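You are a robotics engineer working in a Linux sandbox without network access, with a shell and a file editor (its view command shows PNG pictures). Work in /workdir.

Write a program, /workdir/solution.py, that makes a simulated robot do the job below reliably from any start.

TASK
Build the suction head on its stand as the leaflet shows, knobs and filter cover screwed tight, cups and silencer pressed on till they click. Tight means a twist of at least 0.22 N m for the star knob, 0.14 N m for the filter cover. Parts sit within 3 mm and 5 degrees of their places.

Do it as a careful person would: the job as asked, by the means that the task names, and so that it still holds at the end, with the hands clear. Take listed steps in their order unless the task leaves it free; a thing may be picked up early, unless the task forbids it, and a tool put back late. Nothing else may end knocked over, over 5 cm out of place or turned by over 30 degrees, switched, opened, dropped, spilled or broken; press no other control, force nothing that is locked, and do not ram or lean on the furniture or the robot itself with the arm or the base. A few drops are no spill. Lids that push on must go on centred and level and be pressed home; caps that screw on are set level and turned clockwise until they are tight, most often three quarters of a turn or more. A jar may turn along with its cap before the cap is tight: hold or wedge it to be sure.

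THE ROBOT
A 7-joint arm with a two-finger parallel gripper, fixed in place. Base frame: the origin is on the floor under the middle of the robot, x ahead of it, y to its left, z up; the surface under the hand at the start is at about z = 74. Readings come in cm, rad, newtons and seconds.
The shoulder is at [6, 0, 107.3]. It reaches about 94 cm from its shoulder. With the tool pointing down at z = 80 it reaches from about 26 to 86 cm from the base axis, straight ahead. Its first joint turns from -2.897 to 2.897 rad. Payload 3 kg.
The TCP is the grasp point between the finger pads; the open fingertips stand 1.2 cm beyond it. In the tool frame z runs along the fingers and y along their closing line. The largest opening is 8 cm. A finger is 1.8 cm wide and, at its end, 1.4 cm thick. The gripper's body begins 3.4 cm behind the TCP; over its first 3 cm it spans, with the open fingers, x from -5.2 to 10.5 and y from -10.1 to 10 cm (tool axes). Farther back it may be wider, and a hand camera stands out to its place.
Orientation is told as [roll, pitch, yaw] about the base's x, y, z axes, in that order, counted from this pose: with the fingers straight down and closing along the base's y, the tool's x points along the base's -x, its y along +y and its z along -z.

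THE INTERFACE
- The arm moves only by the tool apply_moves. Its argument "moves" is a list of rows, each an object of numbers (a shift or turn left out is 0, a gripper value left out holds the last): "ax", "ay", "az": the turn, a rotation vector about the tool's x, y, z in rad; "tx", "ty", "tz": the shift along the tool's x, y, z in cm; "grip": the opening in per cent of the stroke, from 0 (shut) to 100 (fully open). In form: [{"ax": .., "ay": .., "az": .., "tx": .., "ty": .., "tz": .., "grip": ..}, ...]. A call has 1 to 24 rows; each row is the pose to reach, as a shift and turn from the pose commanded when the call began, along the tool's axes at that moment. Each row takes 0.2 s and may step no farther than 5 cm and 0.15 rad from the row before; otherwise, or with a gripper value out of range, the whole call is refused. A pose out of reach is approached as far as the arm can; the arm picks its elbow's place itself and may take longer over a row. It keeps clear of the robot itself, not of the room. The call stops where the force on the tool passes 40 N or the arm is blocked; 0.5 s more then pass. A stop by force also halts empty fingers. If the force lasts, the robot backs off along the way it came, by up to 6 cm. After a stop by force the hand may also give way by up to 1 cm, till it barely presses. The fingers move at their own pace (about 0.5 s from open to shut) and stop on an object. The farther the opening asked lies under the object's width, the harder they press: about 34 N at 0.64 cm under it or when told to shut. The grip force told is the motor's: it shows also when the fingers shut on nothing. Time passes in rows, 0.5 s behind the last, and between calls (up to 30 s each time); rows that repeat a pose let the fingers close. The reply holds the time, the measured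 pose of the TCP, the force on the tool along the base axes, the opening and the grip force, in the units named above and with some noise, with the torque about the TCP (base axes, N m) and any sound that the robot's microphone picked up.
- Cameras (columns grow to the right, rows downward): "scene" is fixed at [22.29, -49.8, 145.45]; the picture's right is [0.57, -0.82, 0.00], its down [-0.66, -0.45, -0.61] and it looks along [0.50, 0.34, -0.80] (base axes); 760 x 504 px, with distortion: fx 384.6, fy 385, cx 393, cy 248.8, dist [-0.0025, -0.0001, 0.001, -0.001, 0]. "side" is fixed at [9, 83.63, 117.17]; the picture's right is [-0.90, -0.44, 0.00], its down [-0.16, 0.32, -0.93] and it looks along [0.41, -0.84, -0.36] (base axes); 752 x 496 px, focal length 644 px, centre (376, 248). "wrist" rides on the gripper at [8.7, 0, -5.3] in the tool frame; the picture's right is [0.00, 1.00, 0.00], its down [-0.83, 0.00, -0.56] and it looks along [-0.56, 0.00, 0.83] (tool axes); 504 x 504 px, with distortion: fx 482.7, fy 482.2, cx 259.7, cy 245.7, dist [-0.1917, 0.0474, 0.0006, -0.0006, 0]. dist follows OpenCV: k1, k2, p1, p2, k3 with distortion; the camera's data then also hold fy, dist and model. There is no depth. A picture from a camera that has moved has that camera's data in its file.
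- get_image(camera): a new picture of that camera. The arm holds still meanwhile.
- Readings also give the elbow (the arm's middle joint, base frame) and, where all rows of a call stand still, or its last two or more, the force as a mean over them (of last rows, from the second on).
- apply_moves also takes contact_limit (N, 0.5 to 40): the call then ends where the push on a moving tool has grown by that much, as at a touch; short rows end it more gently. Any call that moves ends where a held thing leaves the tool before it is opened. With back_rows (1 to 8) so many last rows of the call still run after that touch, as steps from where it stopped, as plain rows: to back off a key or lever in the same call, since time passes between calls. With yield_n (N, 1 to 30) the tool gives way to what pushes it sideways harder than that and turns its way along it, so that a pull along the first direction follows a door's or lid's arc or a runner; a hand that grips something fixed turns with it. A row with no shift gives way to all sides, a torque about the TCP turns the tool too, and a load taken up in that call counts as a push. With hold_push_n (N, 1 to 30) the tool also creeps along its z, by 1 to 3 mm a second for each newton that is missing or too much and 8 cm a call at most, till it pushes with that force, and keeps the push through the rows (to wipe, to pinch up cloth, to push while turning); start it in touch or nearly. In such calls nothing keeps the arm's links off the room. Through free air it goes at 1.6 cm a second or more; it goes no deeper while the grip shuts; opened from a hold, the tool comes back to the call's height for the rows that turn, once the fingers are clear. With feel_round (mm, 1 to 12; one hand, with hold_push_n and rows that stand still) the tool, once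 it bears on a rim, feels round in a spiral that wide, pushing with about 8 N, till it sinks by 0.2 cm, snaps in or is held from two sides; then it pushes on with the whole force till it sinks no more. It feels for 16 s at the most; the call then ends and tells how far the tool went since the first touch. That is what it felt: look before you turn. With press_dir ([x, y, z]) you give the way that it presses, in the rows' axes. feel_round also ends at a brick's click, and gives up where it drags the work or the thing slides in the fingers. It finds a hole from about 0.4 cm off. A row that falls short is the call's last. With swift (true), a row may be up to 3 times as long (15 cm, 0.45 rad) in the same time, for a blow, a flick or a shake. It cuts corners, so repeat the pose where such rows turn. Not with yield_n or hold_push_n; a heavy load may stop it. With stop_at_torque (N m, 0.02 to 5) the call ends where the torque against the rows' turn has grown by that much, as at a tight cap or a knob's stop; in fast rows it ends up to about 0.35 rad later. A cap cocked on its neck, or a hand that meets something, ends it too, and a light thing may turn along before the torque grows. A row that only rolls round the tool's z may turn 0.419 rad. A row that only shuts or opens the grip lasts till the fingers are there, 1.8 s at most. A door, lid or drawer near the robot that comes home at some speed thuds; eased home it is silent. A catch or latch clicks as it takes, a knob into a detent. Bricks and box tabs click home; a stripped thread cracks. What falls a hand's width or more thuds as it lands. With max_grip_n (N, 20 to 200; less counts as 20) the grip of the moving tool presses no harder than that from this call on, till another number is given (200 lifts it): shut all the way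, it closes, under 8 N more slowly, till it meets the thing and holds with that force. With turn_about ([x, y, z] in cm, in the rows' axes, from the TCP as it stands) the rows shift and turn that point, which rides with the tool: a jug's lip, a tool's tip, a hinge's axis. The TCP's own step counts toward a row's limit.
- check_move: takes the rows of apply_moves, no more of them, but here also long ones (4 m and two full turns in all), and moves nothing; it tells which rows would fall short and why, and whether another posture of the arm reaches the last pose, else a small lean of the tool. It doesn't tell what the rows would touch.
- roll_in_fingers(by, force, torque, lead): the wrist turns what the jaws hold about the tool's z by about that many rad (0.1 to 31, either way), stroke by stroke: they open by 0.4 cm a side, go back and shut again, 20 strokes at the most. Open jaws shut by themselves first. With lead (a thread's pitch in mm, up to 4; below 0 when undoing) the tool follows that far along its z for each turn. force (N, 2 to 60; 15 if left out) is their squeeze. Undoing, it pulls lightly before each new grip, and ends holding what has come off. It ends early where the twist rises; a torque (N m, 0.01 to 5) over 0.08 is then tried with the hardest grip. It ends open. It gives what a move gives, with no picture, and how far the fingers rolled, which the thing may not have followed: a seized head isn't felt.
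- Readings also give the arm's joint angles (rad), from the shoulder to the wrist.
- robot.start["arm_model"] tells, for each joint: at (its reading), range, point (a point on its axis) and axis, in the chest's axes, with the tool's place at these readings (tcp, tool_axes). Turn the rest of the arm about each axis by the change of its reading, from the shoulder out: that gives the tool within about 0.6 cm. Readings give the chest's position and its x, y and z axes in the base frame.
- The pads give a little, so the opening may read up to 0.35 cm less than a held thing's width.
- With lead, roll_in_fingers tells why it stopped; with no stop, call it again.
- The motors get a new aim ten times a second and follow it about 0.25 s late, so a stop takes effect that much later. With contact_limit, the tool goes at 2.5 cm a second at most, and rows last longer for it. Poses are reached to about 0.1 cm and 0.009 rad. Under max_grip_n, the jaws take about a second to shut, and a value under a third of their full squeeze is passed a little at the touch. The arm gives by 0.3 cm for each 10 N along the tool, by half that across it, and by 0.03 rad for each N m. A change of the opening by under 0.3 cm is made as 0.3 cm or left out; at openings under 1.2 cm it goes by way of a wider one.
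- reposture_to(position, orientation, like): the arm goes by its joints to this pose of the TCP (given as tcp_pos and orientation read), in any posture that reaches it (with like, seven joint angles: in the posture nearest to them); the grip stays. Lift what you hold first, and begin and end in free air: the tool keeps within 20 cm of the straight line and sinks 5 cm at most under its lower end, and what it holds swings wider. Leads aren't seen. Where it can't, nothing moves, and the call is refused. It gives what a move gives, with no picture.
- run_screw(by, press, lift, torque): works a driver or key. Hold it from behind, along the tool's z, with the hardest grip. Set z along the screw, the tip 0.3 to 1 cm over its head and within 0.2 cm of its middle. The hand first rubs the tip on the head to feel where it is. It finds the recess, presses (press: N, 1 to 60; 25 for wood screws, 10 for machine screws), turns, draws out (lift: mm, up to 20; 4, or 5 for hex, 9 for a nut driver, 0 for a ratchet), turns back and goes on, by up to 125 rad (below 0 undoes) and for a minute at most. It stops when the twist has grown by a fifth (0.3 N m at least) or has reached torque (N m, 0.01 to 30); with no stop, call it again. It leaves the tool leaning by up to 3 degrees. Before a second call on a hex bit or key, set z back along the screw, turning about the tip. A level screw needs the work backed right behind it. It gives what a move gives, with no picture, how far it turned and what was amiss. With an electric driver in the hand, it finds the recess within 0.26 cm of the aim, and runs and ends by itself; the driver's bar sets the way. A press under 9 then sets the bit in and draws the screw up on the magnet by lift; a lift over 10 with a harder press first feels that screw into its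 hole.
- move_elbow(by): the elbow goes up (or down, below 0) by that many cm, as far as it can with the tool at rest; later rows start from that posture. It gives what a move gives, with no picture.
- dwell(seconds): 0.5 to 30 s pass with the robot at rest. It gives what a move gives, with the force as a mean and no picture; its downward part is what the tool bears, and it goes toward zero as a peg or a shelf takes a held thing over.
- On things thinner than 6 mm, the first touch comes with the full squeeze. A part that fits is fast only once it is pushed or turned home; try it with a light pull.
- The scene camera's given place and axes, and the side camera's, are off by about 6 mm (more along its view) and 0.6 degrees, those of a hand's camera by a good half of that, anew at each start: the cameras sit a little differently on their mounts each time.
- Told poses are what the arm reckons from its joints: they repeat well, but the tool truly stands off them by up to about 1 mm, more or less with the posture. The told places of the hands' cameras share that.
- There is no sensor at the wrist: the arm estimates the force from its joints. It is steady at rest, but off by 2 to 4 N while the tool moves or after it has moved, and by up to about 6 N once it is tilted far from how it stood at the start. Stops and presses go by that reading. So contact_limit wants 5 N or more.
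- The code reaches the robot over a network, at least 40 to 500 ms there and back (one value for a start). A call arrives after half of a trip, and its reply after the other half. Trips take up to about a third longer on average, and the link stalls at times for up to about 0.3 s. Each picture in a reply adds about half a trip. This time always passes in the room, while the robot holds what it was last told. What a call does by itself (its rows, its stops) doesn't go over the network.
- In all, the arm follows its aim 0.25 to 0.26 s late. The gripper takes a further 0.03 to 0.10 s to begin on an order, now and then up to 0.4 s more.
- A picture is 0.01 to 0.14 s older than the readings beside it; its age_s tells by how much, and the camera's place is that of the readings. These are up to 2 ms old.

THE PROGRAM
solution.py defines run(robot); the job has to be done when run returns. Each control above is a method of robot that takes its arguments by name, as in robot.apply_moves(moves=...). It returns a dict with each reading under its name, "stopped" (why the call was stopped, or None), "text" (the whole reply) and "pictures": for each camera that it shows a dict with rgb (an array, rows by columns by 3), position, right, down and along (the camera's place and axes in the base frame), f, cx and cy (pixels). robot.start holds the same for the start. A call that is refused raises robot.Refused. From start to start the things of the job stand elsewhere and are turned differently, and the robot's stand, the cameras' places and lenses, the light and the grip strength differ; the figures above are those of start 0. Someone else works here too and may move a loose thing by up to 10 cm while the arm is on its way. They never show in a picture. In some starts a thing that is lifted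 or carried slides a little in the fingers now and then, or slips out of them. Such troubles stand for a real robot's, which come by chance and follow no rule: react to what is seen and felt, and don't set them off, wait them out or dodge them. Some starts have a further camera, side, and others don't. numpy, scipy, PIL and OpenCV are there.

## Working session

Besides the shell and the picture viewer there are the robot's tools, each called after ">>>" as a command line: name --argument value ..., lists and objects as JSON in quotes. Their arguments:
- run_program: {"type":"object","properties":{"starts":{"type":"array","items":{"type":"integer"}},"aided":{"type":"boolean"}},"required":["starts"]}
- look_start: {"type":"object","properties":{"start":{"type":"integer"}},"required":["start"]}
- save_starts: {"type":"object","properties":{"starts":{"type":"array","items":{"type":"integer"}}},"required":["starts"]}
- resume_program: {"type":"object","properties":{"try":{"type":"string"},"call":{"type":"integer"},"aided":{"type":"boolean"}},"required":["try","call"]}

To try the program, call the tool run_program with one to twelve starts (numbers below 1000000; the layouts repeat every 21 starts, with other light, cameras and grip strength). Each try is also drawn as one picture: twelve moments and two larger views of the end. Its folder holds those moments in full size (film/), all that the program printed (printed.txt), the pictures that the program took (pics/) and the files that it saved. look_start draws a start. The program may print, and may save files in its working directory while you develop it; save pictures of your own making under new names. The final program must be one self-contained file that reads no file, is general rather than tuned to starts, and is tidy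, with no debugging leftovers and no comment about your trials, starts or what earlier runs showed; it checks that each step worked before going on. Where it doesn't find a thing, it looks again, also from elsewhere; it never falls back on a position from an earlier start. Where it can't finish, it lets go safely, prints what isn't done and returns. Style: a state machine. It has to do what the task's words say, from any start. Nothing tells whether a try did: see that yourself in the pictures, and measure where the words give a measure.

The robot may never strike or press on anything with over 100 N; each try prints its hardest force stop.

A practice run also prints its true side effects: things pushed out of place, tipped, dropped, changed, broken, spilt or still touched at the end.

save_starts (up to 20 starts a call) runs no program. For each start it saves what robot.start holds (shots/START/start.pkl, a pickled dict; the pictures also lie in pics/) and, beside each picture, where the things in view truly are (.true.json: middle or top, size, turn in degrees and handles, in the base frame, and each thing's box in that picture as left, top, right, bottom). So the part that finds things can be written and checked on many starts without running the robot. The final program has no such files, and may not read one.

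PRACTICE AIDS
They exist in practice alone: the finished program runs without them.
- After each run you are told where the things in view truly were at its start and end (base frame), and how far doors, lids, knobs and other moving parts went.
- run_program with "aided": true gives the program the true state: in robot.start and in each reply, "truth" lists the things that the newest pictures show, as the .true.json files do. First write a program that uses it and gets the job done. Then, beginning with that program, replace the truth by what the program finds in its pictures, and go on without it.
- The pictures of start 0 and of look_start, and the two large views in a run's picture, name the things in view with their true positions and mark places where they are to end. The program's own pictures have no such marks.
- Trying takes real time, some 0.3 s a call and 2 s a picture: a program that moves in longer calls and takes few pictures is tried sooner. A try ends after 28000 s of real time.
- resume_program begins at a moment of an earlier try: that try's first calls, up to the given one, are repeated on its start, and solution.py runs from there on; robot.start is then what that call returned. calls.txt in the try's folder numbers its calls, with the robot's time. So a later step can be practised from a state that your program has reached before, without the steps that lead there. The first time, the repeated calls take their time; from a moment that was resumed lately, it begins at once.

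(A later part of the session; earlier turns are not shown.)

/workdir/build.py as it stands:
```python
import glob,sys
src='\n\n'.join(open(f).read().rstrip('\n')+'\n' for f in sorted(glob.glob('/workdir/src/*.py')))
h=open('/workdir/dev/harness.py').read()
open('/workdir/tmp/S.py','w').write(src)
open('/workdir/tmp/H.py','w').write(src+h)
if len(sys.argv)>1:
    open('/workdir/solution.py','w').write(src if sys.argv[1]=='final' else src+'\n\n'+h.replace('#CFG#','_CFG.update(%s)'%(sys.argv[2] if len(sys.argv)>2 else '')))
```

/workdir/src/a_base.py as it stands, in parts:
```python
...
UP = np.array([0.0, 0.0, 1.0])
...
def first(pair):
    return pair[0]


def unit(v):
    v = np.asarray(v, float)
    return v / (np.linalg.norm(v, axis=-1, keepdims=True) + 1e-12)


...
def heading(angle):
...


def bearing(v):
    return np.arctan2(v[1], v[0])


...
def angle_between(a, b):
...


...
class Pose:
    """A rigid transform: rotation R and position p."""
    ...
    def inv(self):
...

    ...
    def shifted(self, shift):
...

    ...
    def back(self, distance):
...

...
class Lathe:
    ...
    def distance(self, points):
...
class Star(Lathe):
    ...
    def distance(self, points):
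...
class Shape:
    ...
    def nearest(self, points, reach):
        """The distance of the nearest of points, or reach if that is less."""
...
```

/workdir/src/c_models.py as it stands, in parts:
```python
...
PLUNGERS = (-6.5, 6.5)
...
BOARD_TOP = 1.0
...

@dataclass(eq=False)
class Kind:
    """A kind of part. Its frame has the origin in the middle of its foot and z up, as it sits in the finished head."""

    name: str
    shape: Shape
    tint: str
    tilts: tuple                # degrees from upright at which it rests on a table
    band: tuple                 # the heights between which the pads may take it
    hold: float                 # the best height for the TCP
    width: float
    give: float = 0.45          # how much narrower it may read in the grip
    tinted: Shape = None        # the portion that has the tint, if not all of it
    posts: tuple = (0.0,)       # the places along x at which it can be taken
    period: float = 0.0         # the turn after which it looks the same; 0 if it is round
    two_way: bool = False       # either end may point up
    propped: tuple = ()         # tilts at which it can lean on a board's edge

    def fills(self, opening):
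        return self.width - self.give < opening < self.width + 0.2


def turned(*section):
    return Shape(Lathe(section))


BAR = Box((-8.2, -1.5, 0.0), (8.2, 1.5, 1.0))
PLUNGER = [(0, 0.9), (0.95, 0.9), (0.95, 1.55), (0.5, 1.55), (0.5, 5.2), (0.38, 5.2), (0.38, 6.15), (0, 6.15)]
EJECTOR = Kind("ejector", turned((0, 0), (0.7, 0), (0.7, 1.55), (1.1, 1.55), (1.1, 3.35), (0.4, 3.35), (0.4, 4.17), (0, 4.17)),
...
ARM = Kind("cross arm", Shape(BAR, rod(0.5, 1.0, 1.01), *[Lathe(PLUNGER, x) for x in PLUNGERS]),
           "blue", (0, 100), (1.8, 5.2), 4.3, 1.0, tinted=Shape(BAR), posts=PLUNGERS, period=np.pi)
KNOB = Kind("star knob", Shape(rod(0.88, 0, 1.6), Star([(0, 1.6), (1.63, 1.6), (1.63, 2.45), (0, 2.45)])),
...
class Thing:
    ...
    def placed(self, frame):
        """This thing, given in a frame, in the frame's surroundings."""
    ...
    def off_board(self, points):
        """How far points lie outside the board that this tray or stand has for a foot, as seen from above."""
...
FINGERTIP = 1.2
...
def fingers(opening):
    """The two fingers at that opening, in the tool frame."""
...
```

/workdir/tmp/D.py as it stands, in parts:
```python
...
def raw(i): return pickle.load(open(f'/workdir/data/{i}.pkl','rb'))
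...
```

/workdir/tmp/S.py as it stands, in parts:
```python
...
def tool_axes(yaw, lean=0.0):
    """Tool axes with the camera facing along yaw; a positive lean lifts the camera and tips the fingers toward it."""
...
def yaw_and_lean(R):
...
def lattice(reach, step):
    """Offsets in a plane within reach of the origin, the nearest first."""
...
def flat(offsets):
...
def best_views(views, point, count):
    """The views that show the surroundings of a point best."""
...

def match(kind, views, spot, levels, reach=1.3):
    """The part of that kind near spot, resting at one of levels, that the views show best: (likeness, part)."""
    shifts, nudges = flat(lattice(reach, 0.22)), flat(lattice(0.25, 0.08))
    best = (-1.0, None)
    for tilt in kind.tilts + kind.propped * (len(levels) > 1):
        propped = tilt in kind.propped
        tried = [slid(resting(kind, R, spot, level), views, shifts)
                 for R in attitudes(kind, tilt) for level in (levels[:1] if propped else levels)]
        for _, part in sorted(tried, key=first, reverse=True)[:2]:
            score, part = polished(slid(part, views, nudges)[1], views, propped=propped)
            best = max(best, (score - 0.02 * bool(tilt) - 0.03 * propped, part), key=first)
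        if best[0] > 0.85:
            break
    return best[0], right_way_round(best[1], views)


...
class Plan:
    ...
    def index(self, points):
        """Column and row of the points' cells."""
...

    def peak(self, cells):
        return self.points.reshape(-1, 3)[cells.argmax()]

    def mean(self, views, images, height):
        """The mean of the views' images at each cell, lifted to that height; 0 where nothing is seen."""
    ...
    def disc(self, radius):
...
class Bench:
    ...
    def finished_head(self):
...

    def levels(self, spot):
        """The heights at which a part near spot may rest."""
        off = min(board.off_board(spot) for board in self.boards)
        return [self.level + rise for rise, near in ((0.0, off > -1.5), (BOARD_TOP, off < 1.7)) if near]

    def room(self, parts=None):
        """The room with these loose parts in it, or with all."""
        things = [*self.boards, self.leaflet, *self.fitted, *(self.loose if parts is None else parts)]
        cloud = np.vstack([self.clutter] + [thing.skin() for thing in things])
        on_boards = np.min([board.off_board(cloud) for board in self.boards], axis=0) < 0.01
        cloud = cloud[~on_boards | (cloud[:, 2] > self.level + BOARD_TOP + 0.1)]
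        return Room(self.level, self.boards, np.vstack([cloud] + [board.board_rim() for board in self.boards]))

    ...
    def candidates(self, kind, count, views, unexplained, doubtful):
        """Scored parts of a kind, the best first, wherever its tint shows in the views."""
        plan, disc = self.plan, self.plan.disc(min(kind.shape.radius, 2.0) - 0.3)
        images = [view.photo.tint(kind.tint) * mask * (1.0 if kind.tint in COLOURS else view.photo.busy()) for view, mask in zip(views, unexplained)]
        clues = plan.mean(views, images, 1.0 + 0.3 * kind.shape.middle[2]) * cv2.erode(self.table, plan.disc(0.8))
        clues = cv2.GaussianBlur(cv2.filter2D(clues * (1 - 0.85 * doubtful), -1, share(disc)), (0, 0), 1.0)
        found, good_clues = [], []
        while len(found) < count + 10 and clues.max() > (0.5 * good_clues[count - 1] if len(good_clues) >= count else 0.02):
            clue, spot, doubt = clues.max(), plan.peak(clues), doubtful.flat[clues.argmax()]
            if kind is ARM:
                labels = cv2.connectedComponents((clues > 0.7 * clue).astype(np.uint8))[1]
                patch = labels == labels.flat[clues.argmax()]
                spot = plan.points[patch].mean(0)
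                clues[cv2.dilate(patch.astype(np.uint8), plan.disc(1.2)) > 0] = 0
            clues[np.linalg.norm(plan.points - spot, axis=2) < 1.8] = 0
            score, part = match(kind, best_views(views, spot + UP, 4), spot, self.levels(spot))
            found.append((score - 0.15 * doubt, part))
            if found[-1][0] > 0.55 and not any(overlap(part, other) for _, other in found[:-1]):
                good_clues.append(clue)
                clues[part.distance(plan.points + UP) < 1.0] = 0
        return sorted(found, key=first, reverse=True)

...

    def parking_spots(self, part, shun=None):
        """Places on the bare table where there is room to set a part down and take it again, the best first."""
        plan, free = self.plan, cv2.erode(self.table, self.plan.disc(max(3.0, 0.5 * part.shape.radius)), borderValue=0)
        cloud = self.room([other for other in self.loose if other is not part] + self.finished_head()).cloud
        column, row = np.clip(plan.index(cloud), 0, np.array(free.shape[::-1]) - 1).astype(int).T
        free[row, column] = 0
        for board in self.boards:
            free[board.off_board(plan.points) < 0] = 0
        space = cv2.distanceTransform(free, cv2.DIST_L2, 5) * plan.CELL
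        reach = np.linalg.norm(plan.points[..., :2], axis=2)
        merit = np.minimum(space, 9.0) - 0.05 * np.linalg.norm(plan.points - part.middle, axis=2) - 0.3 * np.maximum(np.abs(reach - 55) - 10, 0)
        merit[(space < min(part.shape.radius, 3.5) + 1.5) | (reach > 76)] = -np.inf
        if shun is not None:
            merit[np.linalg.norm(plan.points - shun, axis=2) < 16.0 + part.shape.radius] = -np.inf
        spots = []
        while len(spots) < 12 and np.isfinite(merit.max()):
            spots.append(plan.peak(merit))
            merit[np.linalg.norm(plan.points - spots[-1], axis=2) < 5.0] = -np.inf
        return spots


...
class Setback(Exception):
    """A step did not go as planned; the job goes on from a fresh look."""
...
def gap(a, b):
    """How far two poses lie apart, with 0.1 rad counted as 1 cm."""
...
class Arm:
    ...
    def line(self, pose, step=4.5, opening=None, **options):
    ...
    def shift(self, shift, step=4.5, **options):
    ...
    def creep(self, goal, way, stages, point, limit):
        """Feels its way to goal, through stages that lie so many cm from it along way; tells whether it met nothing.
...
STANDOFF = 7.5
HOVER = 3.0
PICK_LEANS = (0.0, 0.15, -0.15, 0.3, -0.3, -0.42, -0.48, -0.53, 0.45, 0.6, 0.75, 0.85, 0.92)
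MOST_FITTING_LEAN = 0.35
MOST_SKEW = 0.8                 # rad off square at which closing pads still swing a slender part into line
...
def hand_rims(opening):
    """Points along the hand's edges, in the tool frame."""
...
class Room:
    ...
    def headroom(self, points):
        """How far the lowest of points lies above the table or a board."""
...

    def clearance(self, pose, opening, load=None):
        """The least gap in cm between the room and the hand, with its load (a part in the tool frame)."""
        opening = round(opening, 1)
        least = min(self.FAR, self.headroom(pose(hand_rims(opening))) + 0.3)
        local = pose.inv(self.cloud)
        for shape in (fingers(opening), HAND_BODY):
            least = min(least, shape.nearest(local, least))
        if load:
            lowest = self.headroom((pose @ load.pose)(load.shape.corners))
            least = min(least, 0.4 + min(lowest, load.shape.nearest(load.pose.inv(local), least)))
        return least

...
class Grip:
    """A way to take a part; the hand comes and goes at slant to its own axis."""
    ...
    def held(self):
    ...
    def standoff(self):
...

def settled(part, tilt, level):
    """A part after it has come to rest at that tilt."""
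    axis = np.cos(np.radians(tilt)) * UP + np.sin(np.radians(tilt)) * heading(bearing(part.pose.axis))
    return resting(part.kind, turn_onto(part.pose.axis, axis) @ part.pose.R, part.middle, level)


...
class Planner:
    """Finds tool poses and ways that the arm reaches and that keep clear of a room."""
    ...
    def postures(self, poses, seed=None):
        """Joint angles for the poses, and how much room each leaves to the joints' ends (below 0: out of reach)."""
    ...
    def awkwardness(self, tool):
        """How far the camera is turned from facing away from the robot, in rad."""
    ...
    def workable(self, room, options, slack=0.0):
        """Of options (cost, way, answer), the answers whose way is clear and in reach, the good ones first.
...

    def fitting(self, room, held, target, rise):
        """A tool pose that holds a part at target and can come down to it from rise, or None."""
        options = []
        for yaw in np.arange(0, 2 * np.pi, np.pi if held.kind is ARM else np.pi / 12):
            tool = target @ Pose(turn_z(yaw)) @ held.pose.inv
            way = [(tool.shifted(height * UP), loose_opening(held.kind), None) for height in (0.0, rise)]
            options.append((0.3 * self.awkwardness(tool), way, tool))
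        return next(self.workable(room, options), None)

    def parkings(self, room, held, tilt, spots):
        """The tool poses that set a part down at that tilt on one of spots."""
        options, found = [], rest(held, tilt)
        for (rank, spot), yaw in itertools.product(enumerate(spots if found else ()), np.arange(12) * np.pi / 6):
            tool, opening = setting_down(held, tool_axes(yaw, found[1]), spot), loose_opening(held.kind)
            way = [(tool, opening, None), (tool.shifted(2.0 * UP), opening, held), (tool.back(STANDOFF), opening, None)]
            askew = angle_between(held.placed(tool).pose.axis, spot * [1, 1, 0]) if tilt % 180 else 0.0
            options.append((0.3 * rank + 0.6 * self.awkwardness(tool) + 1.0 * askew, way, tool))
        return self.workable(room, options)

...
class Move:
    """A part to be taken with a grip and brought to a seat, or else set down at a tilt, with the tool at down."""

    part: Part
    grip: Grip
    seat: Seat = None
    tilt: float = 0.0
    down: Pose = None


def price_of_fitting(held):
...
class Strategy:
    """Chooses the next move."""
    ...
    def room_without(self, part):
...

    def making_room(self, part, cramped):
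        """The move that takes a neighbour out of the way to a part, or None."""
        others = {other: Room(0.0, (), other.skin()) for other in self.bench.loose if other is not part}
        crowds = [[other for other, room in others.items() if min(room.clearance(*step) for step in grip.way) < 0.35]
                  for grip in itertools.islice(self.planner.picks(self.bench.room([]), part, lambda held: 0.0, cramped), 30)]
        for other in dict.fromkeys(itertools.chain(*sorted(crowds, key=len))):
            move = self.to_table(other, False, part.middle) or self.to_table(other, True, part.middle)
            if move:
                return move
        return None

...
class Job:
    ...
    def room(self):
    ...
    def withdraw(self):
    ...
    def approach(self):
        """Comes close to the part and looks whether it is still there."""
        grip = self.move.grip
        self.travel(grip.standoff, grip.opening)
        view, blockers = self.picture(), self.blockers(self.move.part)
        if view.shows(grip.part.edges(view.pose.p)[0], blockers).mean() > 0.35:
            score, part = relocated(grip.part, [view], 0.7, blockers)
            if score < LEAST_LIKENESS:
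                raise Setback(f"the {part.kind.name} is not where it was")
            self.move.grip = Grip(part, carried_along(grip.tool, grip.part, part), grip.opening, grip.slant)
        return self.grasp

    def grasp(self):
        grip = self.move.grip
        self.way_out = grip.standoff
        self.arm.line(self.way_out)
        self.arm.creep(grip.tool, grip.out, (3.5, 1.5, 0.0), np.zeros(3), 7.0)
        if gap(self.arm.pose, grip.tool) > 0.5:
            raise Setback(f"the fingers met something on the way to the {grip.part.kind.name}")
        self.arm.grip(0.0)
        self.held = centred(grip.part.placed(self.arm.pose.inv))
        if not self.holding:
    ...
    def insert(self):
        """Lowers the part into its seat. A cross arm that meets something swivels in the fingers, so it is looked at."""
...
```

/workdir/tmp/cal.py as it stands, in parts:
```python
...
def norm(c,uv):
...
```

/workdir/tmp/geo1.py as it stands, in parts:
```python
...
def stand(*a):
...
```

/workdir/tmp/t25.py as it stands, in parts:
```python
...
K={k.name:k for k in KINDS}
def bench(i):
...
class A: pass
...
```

```bash
cd /workdir && python3 - <<'E'
import sys; sys.path.insert(0,'tmp'); from ed import *
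# free space map shared by parking and raking
cut('d_vision2','    def parking_spots(self, part, shun=None):',None,'''    def space(self, part):
        """Per cell, how far the table is bare all round, once the head is built and leaving out one part."""
        plan, free = self.plan, cv2.erode(self.table, self.plan.disc(max(3.0, 0.5 * part.shape.radius)), borderValue=0)
        cloud = self.room([other for other in self.loose if other is not part] + self.finished_head()).cloud
        free[plan.cells(cloud)] = 0
        for board in self.boards:
            free[board.off_board(plan.points) < 0] = 0
        return cv2.distanceTransform(free, cv2.DIST_L2, 5) * plan.CELL

    def parking_spots(self, part, shun=None):
        """Places on the bare table where there is room to set a part down and take it again, the best first."""
        plan, space = self.plan, self.space(part)
        reach = np.linalg.norm(plan.points[..., :2], axis=2)
        merit = np.minimum(space, 9.0) - 0.05 * np.linalg.norm(plan.points - part.middle, axis=2) - 0.3 * np.maximum(np.abs(reach - 55) - 10, 0)
        merit[(space < min(part.shape.radius, 3.5) + 1.5) | (reach > 76)] = -np.inf
        if shun is not None:
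            merit[np.linalg.norm(plan.points - shun, axis=2) < 16.0 + part.shape.radius] = -np.inf
        spots = []
        while len(spots) < 12 and np.isfinite(merit.max()):
            spots.append(plan.peak(merit))
            merit[np.linalg.norm(plan.points - spots[-1], axis=2) < 5.0] = -np.inf
        return spots
''')
sub('d_vision2','''    def peak(self, cells):''','''    def cells(self, points):
        """The same as rows and columns to index with."""
        return tuple(np.clip(self.index(points)[..., ::-1], 0, np.array(self.points.shape[:2]) - 1).astype(int).T)

    def peak(self, cells):''')
# propped cross arm
sub('c_models','posts=PLUNGERS, period=np.pi)','posts=PLUNGERS, period=np.pi, propped=(22,))')
sub('d_vision2','''def match(kind, views, spot, levels, reach=1.3):
    """The part of that kind near spot, resting at one of levels, that the views show best: (likeness, part)."""
    shifts, nudges = flat(lattice(reach, 0.22)), flat(lattice(0.25, 0.08))
    best = (-1.0, None)
    for tilt in kind.tilts + kind.propped * (len(levels) > 1):
''','''def match(kind, views, spot, level, off_board):
    """The part of that kind near spot that the views show best: (likeness, part); off_board is spot's gap to a board."""
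    shifts, nudges = flat(lattice(1.3, 0.22)), flat(lattice(0.25, 0.08))
    levels = [level + rise for rise, near in ((0.0, off_board > -1.5), (BOARD_TOP, off_board < 1.7)) if near]
    best = (-1.0, None)
    for tilt in kind.tilts + kind.propped * bool(-1.5 < off_board < max(1.7, 0.8 * kind.shape.radius)):
''')
sub('d_vision2','''            score, part = match(kind, best_views(views, spot + UP, 4), spot, self.levels(spot))
''','''            off_board = min(board.off_board(spot) for board in self.boards)
            score, part = match(kind, best_views(views, spot + UP, 4), spot, self.level, off_board)
''')
cut('d_vision2','    def levels(self, spot):','    def room(self','')
# parked part keeps off things
sub('f_plan','''            askew = angle_between(held.placed(tool).pose.axis, spot * [1, 1, 0]) if tilt % 180 else 0.0
            options.append((0.3 * rank + 0.6 * self.awkwardness(tool) + 1.0 * askew, way, tool))
''','''            part = held.placed(tool)
            askew = angle_between(part.pose.axis, spot * [1, 1, 0]) if tilt % 180 else 0.0
            if room.gap_to(part) > 1.5:
                options.append((0.3 * rank + 0.6 * self.awkwardness(tool) + askew, way, tool))
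''')
sub('f_plan','''    def clearance(self, pose, opening, load=None):''','''    def gap_to(self, part):
        return part.shape.nearest(part.pose.inv(self.cloud), self.FAR)

    def clearance(self, pose, opening, load=None):''')
# rake
sub('f_plan','''def settled(part, tilt, level):''','''def behind(part, room, way, R, aside):
    """The shut fingertips, with axes R, set low behind a part that is to be raked along way; or None."""
    skin, rims = part.skin(), hand_rims(0.0) @ R.T
    tool = Pose(R, part.middle + aside * np.cross(UP, way) - FINGERTIP * R[:, 2])
    tool = tool.shifted(UP * (skin[:, 2].min() + 0.3 - tool.p[2] - rims[:, 2].min()))
    backs = np.arange(0.0, part.shape.radius + 5.0, 0.1)
    touching = fingers(0.0).distance(tool.inv(skin[::3] + backs[:, None, None] * way)).min(1) < 0.35
    if not touching.any() or touching[-1]:
        return None
    tool = tool.shifted(-(backs[touching].max() + 0.1) * way)
    tool = tool.shifted(UP * max(0.0, 0.2 - room.headroom(tool.p + rims)))
    return Grip(part, tool, 0.0) if tool.p[2] + rims[:, 2].min() < skin[:, 2].max() - 0.4 else None


def settled(part, tilt, level):''')
sub('f_plan','''    def fitting(self, room, held, target, rise):''','''    def rakings(self, room, part, ways):
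        """The workable grips from which to rake a part along one of ways, given as (cost, way): (grip, way)."""
        options, near = [], room.near(part.middle, 15.0)
        for cost, way in ways:
            if min(near.gap_to(part.shifted(distance * way)) for distance in np.arange(1.0, RAKE + 1.0)) > 0.05:
                for side, lean, aside in itertools.product(range(4), PICK_LEANS, (0.0, 0.6, -0.6)):
                    grip = behind(part, near, way, tool_axes(bearing(way) + side * np.pi / 2, lean), aside)
                    if grip:
                        poses = [grip.tool.shifted(along * way + up * grip.out) for along, up in
                                 ((0.0, 0.0), (0.0, 2.0), (0.0, 4.5), (2.0, 0.0), (4.0, 0.0), (RAKE, STANDOFF), (RAKE, 0.0), (0.0, STANDOFF))]
                        extra = 1.5 * (side % 2) + abs(aside) + 0.5 * abs(lean) + 0.15 * self.awkwardness(grip.tool)
                        options.append((cost + extra, [(pose, 0.0, None) for pose in poses], (grip, way)))
        return (answer for answer in self.workable(room.near(part.middle, 40.0), options) if answer[0].play > 0.15)

    def fitting(self, room, held, target, rise):''')
sub('f_plan','''HOVER = 3.0
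''','''HOVER = 3.0
RAKE = 5.5                      # how far a part is raked at a time
''')
sub('f_plan','''    """A part to be taken with a grip and brought to a seat, or else set down at a tilt, with the tool at down."""
''','''    """A part to be taken with a grip and brought to a seat; or set down at a tilt, with the tool at down; or raked along a way."""
''')
sub('f_plan','''    down: Pose = None
''','''    down: Pose = None
    way: np.ndarray = None
''')
sub('f_plan','''    def making_room(self, part, cramped):''','''    def raking(self, part):
        """The move that rakes a part toward the open, or None."""
        space, facing = self.bench.space(part), bearing(self.bench.stand.pose.R[:, 0])
        ways = np.array([heading(facing + angle) for angle in np.arange(24) * np.pi / 12])
        gains = space[self.bench.plan.cells(part.middle + RAKE * ways)] - space[self.bench.plan.cells(part.middle)]
        costed = [(-0.5 * gain, way) for gain, way in zip(gains, ways) if gain > 0.3]
        for grip, way in self.planner.rakings(self.room_without(part), part, costed):
            return Move(part, grip, way=way)
        return None

    def making_room(self, part, cramped):''')
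sub('g_job','''        return self.grasp

    def grasp(self):
        grip = self.move.grip
        self.way_out = grip.standoff
        self.arm.line(self.way_out)
        self.arm.creep(grip.tool, grip.out, (3.5, 1.5, 0.0), np.zeros(3), 7.0)
        if gap(self.arm.pose, grip.tool) > 0.5:
            raise Setback(f"the fingers met something on the way to the {grip.part.kind.name}")
        self.arm.grip(0.0)
''','''        return self.reach_in

    def reach_in(self):
        grip = self.move.grip
        self.way_out = grip.standoff
        self.arm.line(self.way_out)
        self.arm.creep(grip.tool, grip.out, (3.5, 1.5, 0.0), np.zeros(3), 7.0)
        if gap(self.arm.pose, grip.tool) > 0.5:
            raise Setback(f"the fingers met something on the way to the {grip.part.kind.name}")
        return self.grasp if self.move.way is None else self.rake

    def rake(self):
        """Draws a part along the table with the shut fingertips, slowly so that it doesn't roll on."""
        clear = self.arm.shift(RAKE * self.move.way, 0.1, contact_limit=7.0)
        self.way_out = self.arm.aim.shifted(STANDOFF * self.move.grip.out)
        if not clear:
            raise Setback(f"the {self.move.part.kind.name} has stuck")
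        self.withdraw()
        return self.survey

    def grasp(self):
        grip = self.move.grip
        self.arm.grip(0.0)
''')
E
python3 build.py && cat > tmp/w2.py <<'E'
from t25 import *
cases={3:('spring',(-7.3,-5.6)),18:('spring',(3.55,8.34)),20:('ejector',(3.64,-10.3)),-20:('spring',(-3.09,-3.86)),11:('collar',(-4.17,8.58)),8:('cross arm',(0.8,-14.4))}
for i in map(int,sys.argv[1:]):
    n,xy=cases[i]; B=bench(abs(i)); a=A(); a.robot=A(); a.robot.start=raw(abs(i))['start']; pl=Planner(a); S=Strategy(pl,B)
    p=min((p for p in B.loose if p.kind.name==n),key=lambda p:np.hypot(*(B.stand.pose.inv(p.middle)[:2]-xy)))
    for name in ('all','empty'):
        if name=='empty': B.loose=[p]
        t0=time.time(); m=S.raking(p); print(i,n,name,'%.0fs'%(time.time()-t0),end=' ')
        if not m: print('None'); continue
        g=m.grip; room=S.room_without(p); F=B.stand.pose
        print('way',F.R.T@m.way,'yaw/lean',np.array(yaw_and_lean(F.R.T@g.tool.R)),'tip',F.inv(g.tool([0,0,1.2])),'clear %.2f play %.2f'%(room.clearance(g.tool,0.),g.play),'ease',pl.postures([g.tool,g.standoff])[1],pl.postures([g.tool])[0][0])
E
cd tmp && python3 w2.py 18 11 3 20 -20 8
```

```text
18 spring all 1s None
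18 spring empty 1s None
11 collar all 1s None
11 collar empty 1s way [ 0.71  0.71 -0.  ] yaw/lean [2.36 0.92] tip [-6.15  6.6   1.41] clear 0.57 play 0.37 ease [0.41 0.21] [ 1.29  0.53 -0.47  2.48 -2.25  0.63  0.01]
3 spring all 1s None
3 spring empty 1s way [-0.5   0.87  0.  ] yaw/lean [ 0.52 -0.42] tip [-5.89 -8.04  0.83] clear 0.47 play 0.39 ease [0.2  0.38] [ 0.04  0.68  0.69  2.45  0.61 -0.23 -1.38]
20 ejector all 1s None
20 ejector empty 2s way [-0.26 -0.97  0.  ] yaw/lean [-0.26  0.6 ] tip [ 5.15 -6.98  1.58] clear 0.39 play 0.39 ease [0.84 0.85] [-0.23  0.74  0.01  1.78  0.02  1.22  0.03]
-20 spring all 1s None
-20 spring empty 1s None
8 cross arm all 3s None
8 cross arm empty 9s way [ 0.87 -0.5   0.  ] yaw/lean [-2.09  0.75] tip [-7.91 -9.39  0.92] clear 0.61 play 0.39 ease [0.73 0.65] [0.   0.68 0.47 2.16 1.08 0.52 0.69]
```

```bash
cd /workdir/tmp && python3 u7.py 18 11 3 20
```

```text
(no output)
```

View /workdir/tmp/o.png

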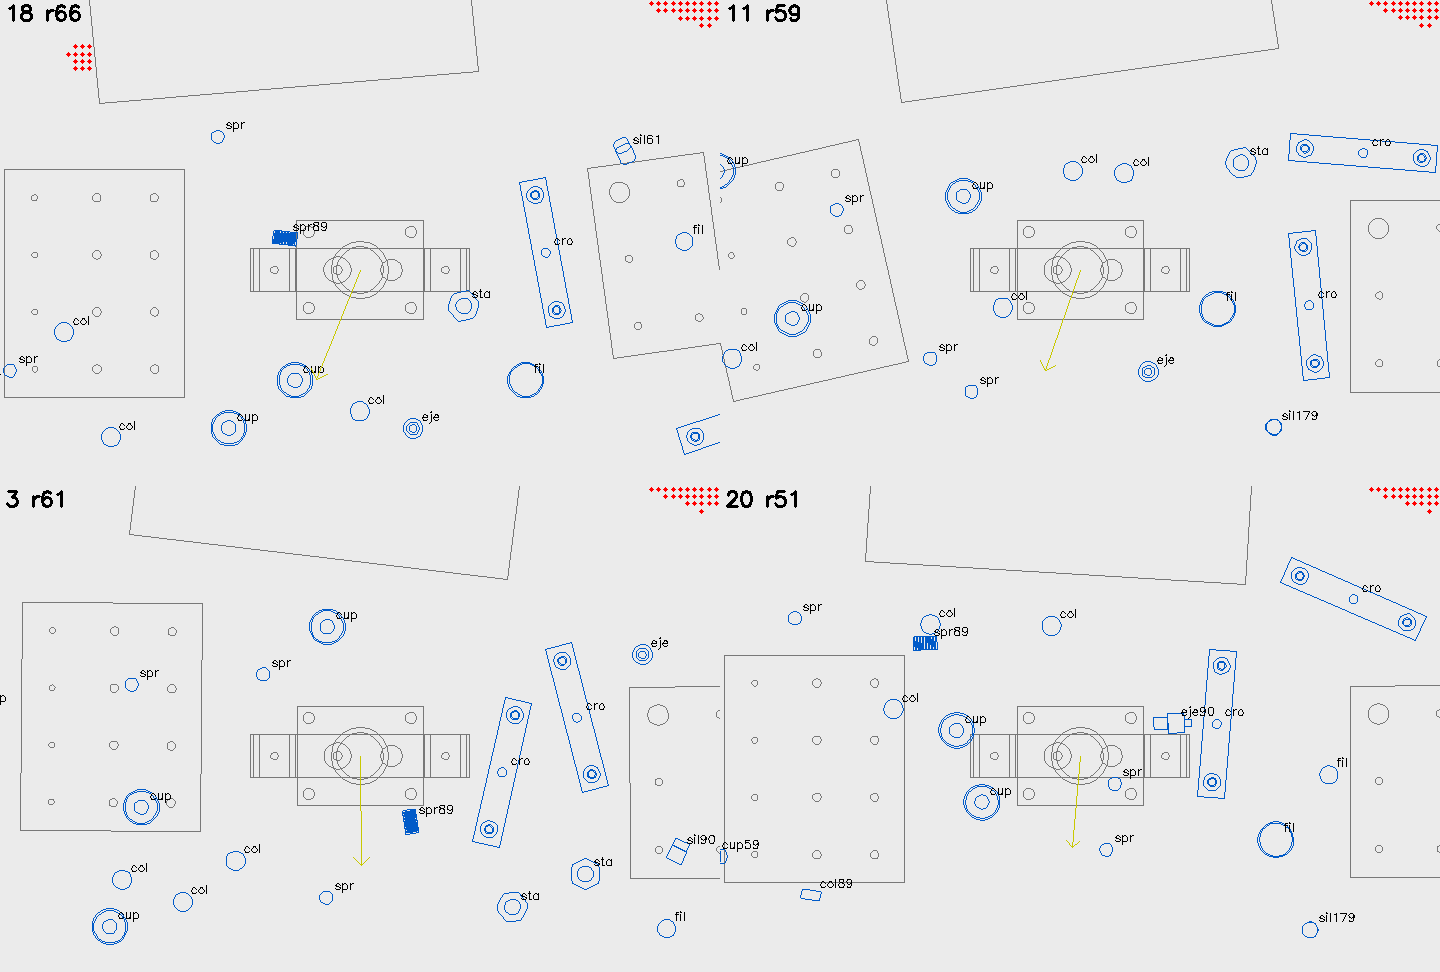

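```bash
cd /workdir && cat > tmp/w3.py <<'E'
from t25 import *
cases={3:('spring',(-7.3,-5.6)),18:('spring',(3.55,8.34)),20:('ejector',(3.64,-10.3)),-20:('spring',(-3.09,-3.86)),11:('collar',(-4.17,8.58)),8:('cross arm',(0.8,-14.4))}
for i in map(int,sys.argv[1:]):
    n,xy=cases[i]; B=bench(abs(i)); a=A(); a.robot=A(); a.robot.start=raw(abs(i))['start']; pl=Planner(a); S=Strategy(pl,B)
    part=min((p for p in B.loose if p.kind.name==n),key=lambda p:np.hypot(*(B.stand.pose.inv(p.middle)[:2]-xy)))
    B.loose=[part]; room=B.room([]).near(part.middle,40); F=B.stand.pose; facing=bearing(F.R[:,0]); space=B.space(part)
    for ang in range(0,360,15):
        way=heading(facing+np.radians(ang)); gain=space[B.plan.cells(part.middle+RAKE*way)]-space[B.plan.cells(part.middle)]
        gp=min(room.gap_to(part.shifted(d*way)) for d in np.arange(1,6.5))
        if gp<-0.1: continue
        res=[]
        for sw,lean,aside in itertools.product(range(0,360,15),PICK_LEANS,(0,.6,-.6)):
            g=behind(part,room,way,tool_axes(bearing(way)+np.radians(sw),lean),aside)
            if g:
                c=min(room.clearance(g.tool,0.),room.clearance(g.tool.shifted(2*way),0.),room.clearance(g.tool.back(2.),0.))
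                if c>.3: res.append((sw,lean,aside,round(c,2),g))
        if res:
            e=pl.postures([r[-1].tool for r in res])[1]; e2=pl.postures([r[-1].standoff for r in res])[1]; e3=pl.postures([r[-1].standoff.shifted(RAKE*way) for r in res])[1]
            ok=[r[:4]+(bool(c>0),) for r,a,b,c in zip(res,e,e2,e3) if min(a,b)>0]
        else: ok=[]
        print(i,ang,'gain %.1f gap %.2f'%(gain,gp),len(res),len(ok),[(o[0],o[1],o[2],float(o[3]),o[4]) for o in ok[:6]],flush=True)
E
cd tmp && python3 w3.py 18 11
```

```text
18 0 gain 0.8 gap 0.08 1 0 []
18 15 gain 0.4 gap 0.24 0 0 []
18 30 gain 0.0 gap 0.46 0 0 []
18 45 gain 0.8 gap 0.69 0 0 []
18 60 gain 1.6 gap 0.84 0 0 []
18 75 gain 2.6 gap 0.94 0 0 []
18 90 gain 1.8 gap 0.98 0 0 []
18 105 gain 1.6 gap 0.94 0 0 []
18 120 gain 0.8 gap 0.85 4 0 []
18 135 gain 0.0 gap 0.68 7 1 [(270, 0.85, -0.6, 0.34, True)]
18 150 gain 0.0 gap 0.47 15 5 [(30, -0.53, -0.6, 0.4, True), (45, -0.53, -0.6, 0.45, True), (210, 0.45, -0.6, 0.34, True), (225, 0.6, -0.6, 0.44, True), (255, 0.85, -0.6, 0.34, True)]
18 165 gain 0.0 gap 0.24 14 5 [(15, -0.53, -0.6, 0.38, True), (30, -0.53, -0.6, 0.4, True), (195, 0.45, -0.6, 0.41, True), (210, 0.6, -0.6, 0.33, True), (240, 0.85, -0.6, 0.33, True)]
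18 180 gain 0.0 gap -0.04 13 3 [(15, -0.53, -0.6, 0.32, True), (195, 0.6, -0.6, 0.37, True), (225, 0.85, -0.6, 0.33, True)]
18 195 gain 0.0 gap -0.06 10 1 [(180, 0.6, -0.6, 0.35, True)]
18 210 gain 0.0 gap -0.08 10 2 [(165, 0.6, -0.6, 0.36, True), (345, -0.53, -0.6, 0.31, False)]
18 225 gain 0.0 gap -0.06 13 3 [(150, 0.6, -0.6, 0.45, True), (315, -0.53, -0.6, 0.38, True), (330, -0.53, 0, 0.31, False)]
18 240 gain 0.0 gap -0.08 20 6 [(120, 0.6, 0, 0.6, True), (120, 0.6, -0.6, 0.6, True), (135, 0.6, 0, 0.6, True), (135, 0.6, -0.6, 0.6, True), (300, -0.53, 0, 0.56, True), (315, -0.53, 0, 0.53, False)]
18 255 gain 0.0 gap -0.08 32 11 [(105, 0.6, 0, 0.6, True), (105, 0.6, 0.6, 0.6, True), (105, 0.6, -0.6, 0.39, True), (120, 0.6, 0, 0.6, True), (120, 0.6, 0.6, 0.6, True), (120, 0.6, -0.6, 0.37, True)]
18 270 gain 0.0 gap -0.08 41 14 [(90, 0.6, 0, 0.55, True), (90, 0.6, 0.6, 0.6, True), (90, 0.6, -0.6, 0.35, True), (105, 0.6, 0, 0.5, True), (105, 0.6, 0.6, 0.6, True), (120, 0.6, 0.6, 0.6, True)]
18 285 gain 0.0 gap -0.08 35 11 [(75, 0.6, 0, 0.36, True), (75, 0.6, 0.6, 0.44, False), (90, 0.6, 0, 0.35, True), (90, 0.6, 0.6, 0.6, True), (105, 0.6, 0.6, 0.41, True), (105, 0.75, 0, 0.56, True)]
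18 300 gain 0.8 gap -0.08 26 8 [(60, 0.6, 0.6, 0.34, False), (75, 0.6, 0.6, 0.32, True), (75, 0.75, 0, 0.41, False), (90, 0.75, 0.6, 0.6, False), (90, 0.85, 0, 0.5, False), (105, 0.85, 0.6, 0.59, True)]
18 315 gain 2.0 gap -0.08 10 3 [(75, 0.85, 0.6, 0.49, False), (90, 0.85, 0.6, 0.36, True), (90, 0.92, 0.6, 0.59, False)]
18 330 gain 2.3 gap -0.08 2 0 []
18 345 gain 1.4 gap -0.04 1 0 []
11 0 gain 0.0 gap 0.52 28 5 [(135, 0.85, 0, 0.5, True), (135, 0.85, 0.6, 0.5, True), (135, 0.92, 0, 0.48, True), (135, 0.92, 0.6, 0.44, True), (135, 0.92, -0.6, 0.33, True)]
11 15 gain 0.0 gap 0.78 33 6 [(105, 0.92, 0.6, 0.35, True), (120, 0.75, 0.6, 0.54, True), (120, 0.85, 0, 0.51, True), (120, 0.85, 0.6, 0.61, True), (120, 0.92, 0, 0.61, True), (120, 0.92, 0.6, 0.61, True)]
11 30 gain 0.0 gap 1.01 29 6 [(90, 0.92, 0.6, 0.36, True), (105, 0.75, 0.6, 0.5, True), (105, 0.85, 0, 0.48, True), (105, 0.85, 0.6, 0.61, True), (105, 0.92, 0, 0.61, True), (105, 0.92, 0.6, 0.61, True)]
11 45 gain 0.4 gap 1.23 21 5 [(90, 0.75, 0.6, 0.47, True), (90, 0.85, 0, 0.32, True), (90, 0.85, 0.6, 0.61, True), (90, 0.92, 0, 0.57, True), (90, 0.92, 0.6, 0.61, True)]
11 60 gain 1.2 gap 1.38 7 1 [(75, 0.92, 0.6, 0.46, True)]
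11 75 gain 1.6 gap 1.48 0 0 []
11 90 gain 2.6 gap 1.51 0 0 []
11 105 gain 2.5 gap 1.48 0 0 []
11 120 gain 2.0 gap 1.38 0 0 []
11 135 gain 1.4 gap 1.22 0 0 []
11 150 gain 0.9 gap 1.02 0 0 []
11 165 gain 0.9 gap 0.78 0 0 []
11 180 gain 1.3 gap 0.52 3 0 []
11 195 gain 1.7 gap 0.16 6 0 []
```

```bash
cd /workdir && python3 - <<'E'
import sys; sys.path.insert(0,'tmp'); from ed import *
cut('f_plan','def behind(part, room, way, R, aside):','def settled(part, tilt, level):','''@dataclass
class Drag(Grip):
    """A way to set the shut fingertips on top of a part and to drag it along the table."""

    pull: np.ndarray = None

    @property
    def way(self):
        stops = ((0.0, 0.0), (0.0, 2.0), (0.4, 0.0), (1.0, 0.0), (0.0, 4.5), (0.0, STANDOFF), (1.0, STANDOFF))
        return [(self.tool.shifted(along * self.pull + up * self.out), 0.0, None) for along, up in stops]


def drags(part, room, pulls):
    """The ways to drag a part by one of pulls, given as (cost, shift): (cost, drag)."""
    skin, found = part.skin(), []
    top = skin[skin[:, 2] > skin[:, 2].max() - 0.08].mean(0)
    for cost, pull in pulls:
        rolls = not part.standing and abs(unit(pull) @ heading(bearing(part.pose.axis))) < 0.8
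        if not rolls and min(room.gap_to(part.shifted(along * pull)) for along in np.arange(0.2, 1.01, 0.2)) > 0.1:
            for yaw, lean, aside in itertools.product(np.arange(24) * np.pi / 12, PICK_LEANS, (0.0, 0.6, -0.6)):
                R = tool_axes(yaw, lean)
                if part.standing or lean == 0.0 or abs(heading(yaw) @ heading(bearing(part.pose.axis))) > 0.45:
                    tool = Pose(R, top - R @ [-0.9 * np.sign(lean), aside, FINGERTIP])
                    found.append((cost + abs(lean) + abs(aside), Drag(part, tool, 0.0, 0.0, pull)))
    return found


''')
cut('f_plan','    def rakings(self, room, part, ways):','    def fitting(self','')
sub('f_plan','''RAKE = 5.5                      # how far a part is raked at a time
''','')
cut('f_plan','    def raking(self, part):','    def making_room','''    def drags(self, room, part):
        """The workable ways to drag a part toward the open."""
        space, cells = self.bench.space(part), self.bench.plan.cells
        facing = bearing(self.bench.stand.pose.R[:, 0])
        pulls = [length * heading(facing + angle) for angle in np.arange(12) * np.pi / 6 for length in (5.0, 8.0)]
        gains = space[cells(part.middle + pulls)] - space[cells(part.middle)]
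        found = drags(part, room.near(part.middle, 15.0), [(-0.5 * gain, pull) for gain, pull in zip(gains, pulls) if gain > 0.5])
        options = [(cost + 0.15 * self.planner.awkwardness(drag.tool), drag.way, drag) for cost, drag in found]
        return self.planner.workable(room.near(part.middle, 40.0), options)

''')
E
python3 build.py && cat > tmp/w2.py <<'E'
from t25 import *
cases={3:('spring',(-7.3,-5.6)),18:('spring',(3.55,8.34)),20:('ejector',(3.64,-10.3)),-20:('spring',(-3.09,-3.86)),11:('collar',(-4.17,8.58)),8:('cross arm',(0.8,-14.4))}
for i in map(int,sys.argv[1:]):
    n,xy=cases[i]; B=bench(abs(i)); a=A(); a.robot=A(); a.robot.start=raw(abs(i))['start']; pl=Planner(a); S=Strategy(pl,B)
    p=min((p for p in B.loose if p.kind.name==n),key=lambda p:np.hypot(*(B.stand.pose.inv(p.middle)[:2]-xy)))
    for name in ('all','empty'):
        if name=='empty': B.loose=[p]
        room=S.room_without(p); F=B.stand.pose
        t0=time.time(); G=list(itertools.islice(S.drags(room,p),30)); print(i,n,name,len(G),'%.0fs'%(time.time()-t0),end=' ')
        if not G: print('None'); continue
        g=G[0]; 
        print('pull',F.R.T@g.pull,'yaw/lean',np.array(yaw_and_lean(F.R.T@g.tool.R)),'tip',F.inv(g.tool([0,0,1.2])),'low %.2f'%(g.tool(hand_rims(0.))[:,2].min()-B.level),'clear %.2f play %.2f'%(room.clearance(g.tool,0.),g.play),'ease',pl.postures([g.tool,g.standoff])[1],pl.postures([g.tool])[0][0])
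E
cd tmp && python3 w2.py 18 11 3 20 -20 8
```

```text
18 spring all 0 3s None
18 spring empty 0 2s None
11 collar all 0 10s None
11 collar empty 0 9s None
3 spring all 21 3s pull [-6.93 -4.    0.  ] yaw/lean [2.62 0.92] tip [-6.82 -5.89  2.18] low 1.07 clear 0.91 play 0.00 ease [0.32 0.27] [ 1.43  0.55 -0.5   2.39 -2.39  0.57  0.02]
3 spring empty 30 1s pull [-6.93 -4.    0.  ] yaw/lean [ 0.26 -0.3 ] tip [-6.46 -5.39  1.73] low 1.46 clear 0.78 play -0.00 ease [0.27 0.27] [ 0.54  0.51  0.26  2.5   0.25 -0.15 -0.55]
20 ejector all 0 0s None
20 ejector empty 17 5s pull [-0. -8.  0.] yaw/lean [-0.52  0.85] tip [  3.13 -10.37   2.86] low 2.19 clear 0.34 play 0.05 ease [0.72 0.64] [-0.38  0.86  0.03  1.58  0.11  1.54  0.13]
-20 spring all 0 5s None
-20 spring empty 0 5s None
8 cross arm all 30 1s pull [ 6.93 -4.    0.  ] yaw/lean [-1.57  0.  ] tip [  0.75 -14.39   6.16] low 6.16 clear 1.29 play 4.30 ease [0.58 0.58] [0.56 0.64 0.   1.86 0.   0.65 1.35]
8 cross arm empty 30 1s pull [ 4.   -6.93  0.  ] yaw/lean [-1.57  0.  ] tip [  0.75 -14.39   6.16] low 6.16 clear 1.29 play 4.30 ease [0.58 0.58] [0.56 0.64 0.   1.86 0.   0.65 1.35]
```

```bash
cd /workdir && cat > tmp/w3.py <<'E'
from t25 import *
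cases={3:('spring',(-7.3,-5.6)),18:('spring',(3.55,8.34)),20:('ejector',(3.64,-10.3)),-20:('spring',(-3.09,-3.86)),11:('collar',(-4.17,8.58)),8:('cross arm',(0.8,-14.4))}
for i in map(int,sys.argv[1:]):
    n,xy=cases[i]; B=bench(abs(i)); a=A(); a.robot=A(); a.robot.start=raw(abs(i))['start']; pl=Planner(a); S=Strategy(pl,B)
    part=min((p for p in B.loose if p.kind.name==n),key=lambda p:np.hypot(*(B.stand.pose.inv(p.middle)[:2]-xy)))
    B.loose=[part]; room=B.room([]).near(part.middle,40); F=B.stand.pose; facing=bearing(F.R[:,0]); space=B.space(part)
    top=part.middle*[1,1,0]+UP*part.skin()[:,2].max()
    print(i,F.inv(top))
    for ang in range(0,360,15):
        row=[]
        for lean in sorted(PICK_LEANS):
            R=tool_axes(facing+np.radians(ang),lean); best=-9
            for aside,fw in itertools.product((0,.6,-.6),(0,)):
                tool=Pose(R,top-R@[-.9*np.sign(lean),aside,FINGERTIP]); c=min(room.clearance(tool,0.),room.clearance(tool.back(2),0.))
                if c>best: best,bt=c,tool
            e=pl.postures([bt,bt.back(STANDOFF)])[1].min()
            row.append('  .  ' if best<.1 else '%4.1f%s'%(best,' ' if e>0 else 'x'))
        print('%4d'%ang,''.join(row))
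E
cd tmp && python3 w3.py 18 11
```

```text
18 [3.55 8.34 1.46]
   0   .    .    .    .    .    .    .    .   0.1  0.8  0.9x 0.9x 0.9x
  15   .    .    .    .    .    .    .    .    .    .   0.6x 0.8x 1.0x
  30   .    .    .    .    .    .    .    .    .    .    .   0.2x 0.5x
  45   .    .    .    .    .    .    .    .    .    .    .    .    .  
  60   .    .    .    .    .    .    .    .    .    .    .    .    .  
  75   .    .    .    .    .    .    .    .    .    .    .    .    .  
  90   .    .    .    .    .    .    .    .    .    .    .    .    .  
 105   .    .    .    .    .    .    .    .    .    .    .    .    .  
 120   .    .    .    .    .    .    .    .    .    .    .    .    .  
 135   .    .    .    .    .    .    .    .    .    .    .    .    .  
 150   .    .    .    .    .    .    .    .    .    .    .    .    .  
 165   .    .    .    .    .    .    .    .    .    .    .    .    .  
 180  0.4   .    .    .    .    .    .    .    .    .    .    .    .  
 195   .    .    .    .    .    .    .    .    .    .    .    .    .  
 210   .    .    .    .    .    .    .    .    .    .    .    .    .  
 225   .    .    .    .    .    .    .    .    .    .    .    .    .  
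 240   .    .    .    .    .    .    .    .    .    .    .    .    .  
 255   .    .    .    .    .    .    .    .    .    .    .    .    .  
 270   .    .    .    .    .    .    .    .    .    .    .    .    .  
 285   .    .    .    .    .    .    .    .    .    .    .    .    .  
 300   .    .    .    .    .    .    .    .    .    .    .    .    .  
 315   .    .    .    .    .    .    .    .    .    .    .    .    .  
 330   .    .    .    .    .    .    .    .    .    .    .    .    .  
 345   .    .    .    .    .    .    .    .    .    .    .    .   0.1x
11 [-4.17  8.58  1.01]
   0  0.5x 0.3x  .    .    .    .    .    .    .    .    .    .    .  
  15   .    .    .    .    .    .    .    .    .    .    .    .    .  
  30   .    .    .    .    .    .    .    .    .    .    .    .    .  
  45   .    .    .    .    .    .    .    .    .    .    .    .    .  
  60   .    .    .    .    .    .    .    .    .    .    .    .    .  
  75   .    .    .    .    .    .    .    .    .    .    .    .    .  
  90   .    .    .    .    .    .    .    .    .    .    .    .    .  
 105   .    .    .    .    .    .    .    .    .    .    .    .    .  
 120   .    .    .    .    .    .    .    .    .    .    .    .    .  
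 135   .    .    .    .    .    .    .    .    .    .    .    .   0.1 
 150   .    .    .    .    .    .    .    .    .    .   0.3x 0.8x 0.9x
 165   .    .    .    .    .    .    .    .    .   0.5x 0.9x 0.9x 0.9x
 180   .    .    .    .    .    .    .    .   0.5x 0.8x 0.8x 0.8x 0.8x
 195   .    .    .    .    .    .    .    .    .    .    .   0.3x 0.6x
 210   .    .    .    .    .    .    .    .    .    .    .    .    .  
 225   .    .    .    .    .    .    .    .    .    .    .    .    .  
 240   .    .    .    .    .    .    .    .    .    .    .    .    .  
 255   .    .    .    .    .    .    .    .    .    .    .    .    .  
 270   .    .    .    .    .    .    .    .    .    .    .    .    .  
 285   .    .    .    .    .    .    .    .    .    .    .    .    .  
 300   .    .    .    .    .    .    .    .    .    .    .    .    .  
 315   .    .    .    .    .    .    .    .    .    .    .    .    .  
 330   .    .    .    .    .    .    .    .    .    .    .    .    .  
 345  0.2x  .    .    .    .    .    .    .    .    .    .    .    .  
```

```bash
cd /workdir && cat > tmp/w4.py <<'E'
from t25 import *
i=11; B=bench(i); a=A(); a.robot=A(); a.robot.start=raw(i)['start']; pl=Planner(a); F=B.stand.pose; facing=bearing(F.R[:,0]); K=pl.kinematics
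print(K.low,K.high,F.p,facing)
top=F([-4.17,8.58,1.01]); print(top,bearing(top))
rng=np.random.default_rng(0)
for ang,lean in ((0,-.53),(150,.85),(165,.6),(180,.45),(180,.6),(180,.85)):
    R=tool_axes(facing+np.radians(ang),lean); tool=Pose(R,top-R@[-.9*np.sign(lean),0,FINGERTIP])
    q,e=pl.postures([tool,tool.back(STANDOFF)]); print(ang,lean,e,q[0],q[1])
    q,e=pl.postures([tool]*300,rng.uniform(K.low,K.high,(300,7))); j=np.argsort(-e)[:4]
    for k in j: print('      ',e[k].round(2),q[k])
E
cd tmp && python3 w4.py
```

```text
[-2.86 -1.73 -2.86  0.1  -2.86 -0.58 -3.65] [2.86 1.73 2.86 3.04 2.86 3.12 2.08] [53.   26.17 73.86] 0.78477529808443
[43.99 29.29 74.87] 0.5875049162425843
0 -0.53 [-1.   -0.09] [ 0.41  0.61  0.21  2.61  0.   -0.54 -0.24] [ 0.18  0.35  0.43  2.81  0.06 -0.51 -0.29]
       0.41 [-1.24 -0.93  2.14  2.43  2.3   0.65 -1.73]
       0.41 [-1.26 -0.91  2.15  2.42  2.3   0.63 -1.74]
       0.41 [ 1.87  0.89 -0.98  2.42  2.3   0.62 -1.76]
       0.41 [-1.3  -0.87  2.19  2.41  2.31  0.59 -1.79]
150 0.85 [-1.    0.24] [ 1.85  1.16 -0.9   2.65  0.   -0.54 -1.87] [ 1.12  0.24 -0.31  2.65 -2.46  0.59 -0.15]
       0.17 [ 0.18  0.51  0.49  2.49 -2.54  0.78 -0.4 ]
       0.17 [ 0.26  0.49  0.41  2.48 -2.54  0.76 -0.36]
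       0.17 [ 0.37  0.48  0.32  2.48 -2.54  0.73 -0.32]
       0.17 [ 0.39  0.47  0.3   2.48 -2.54  0.73 -0.31]
165 0.6 [-1. -1.] [ 0.97  0.65 -0.27  2.63  0.   -0.54 -2.86] [ 1.15  0.4  -0.42  2.83  0.   -0.54 -2.86]
       0.28 [-0.65  1.    1.04  2.46 -2.43  0.73 -1.37]
       0.28 [-0.62  0.97  1.02  2.45 -2.43  0.71 -1.35]
       0.28 [-0.7   1.07  1.07  2.47 -2.43  0.78 -1.44]
       0.28 [-0.71  1.08  1.07  2.47 -2.43  0.79 -1.45]
180 0.45 [-0.04 -0.09] [ 0.38  0.58  0.27  2.6   0.13 -0.46 -3.48] [ 0.11  0.32  0.56  2.77  0.27 -0.36 -3.59]
       0.51 [-0.57  0.92  0.94  2.37 -2.15  0.46 -1.8 ]
       0.51 [ 1.43  0.62 -0.6   2.33  2.2   0.3   1.19]
       0.51 [-0.57  0.92  0.95  2.37 -2.15  0.47 -1.8 ]
       0.51 [-0.35  0.75  0.76  2.33 -2.2   0.29 -1.59]
180 0.6 [-1. -1.] [ 0.35  0.65  0.26  2.63  0.   -0.54 -3.41] [ 0.18  0.4   0.41  2.83  0.   -0.54 -3.42]
       0.28 [-1.13 -1.07  2.08  2.47  2.43  0.77  1.44]
       0.28 [ 1.93  0.96 -1.01  2.45  2.43  0.69  1.34]
       0.28 [-0.84  1.25  1.08  2.45 -2.43  0.69 -1.88]
       0.28 [ 2.28 -1.3  -2.05  2.46 -2.43  0.72 -1.92]
180 0.85 [-1. -1.] [ 0.06  0.81  0.47  2.69 -0.06 -0.54 -3.61] [-0.12  0.62  0.59  2.94 -0.07 -0.54 -3.61]
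       -1.0 [ 2.82 -1.69 -2.82  0.14  0.78  2.47 -3.61]
       -1.0 [-1.19 -0.99  2.14  2.53  2.82  0.86  1.05]
       -1.0 [ 1.94  0.98 -1.    2.53  2.82  0.86  1.05]
       -1.0 [-1.11  1.65  1.02  2.5  -2.82  0.76 -2.02]
```

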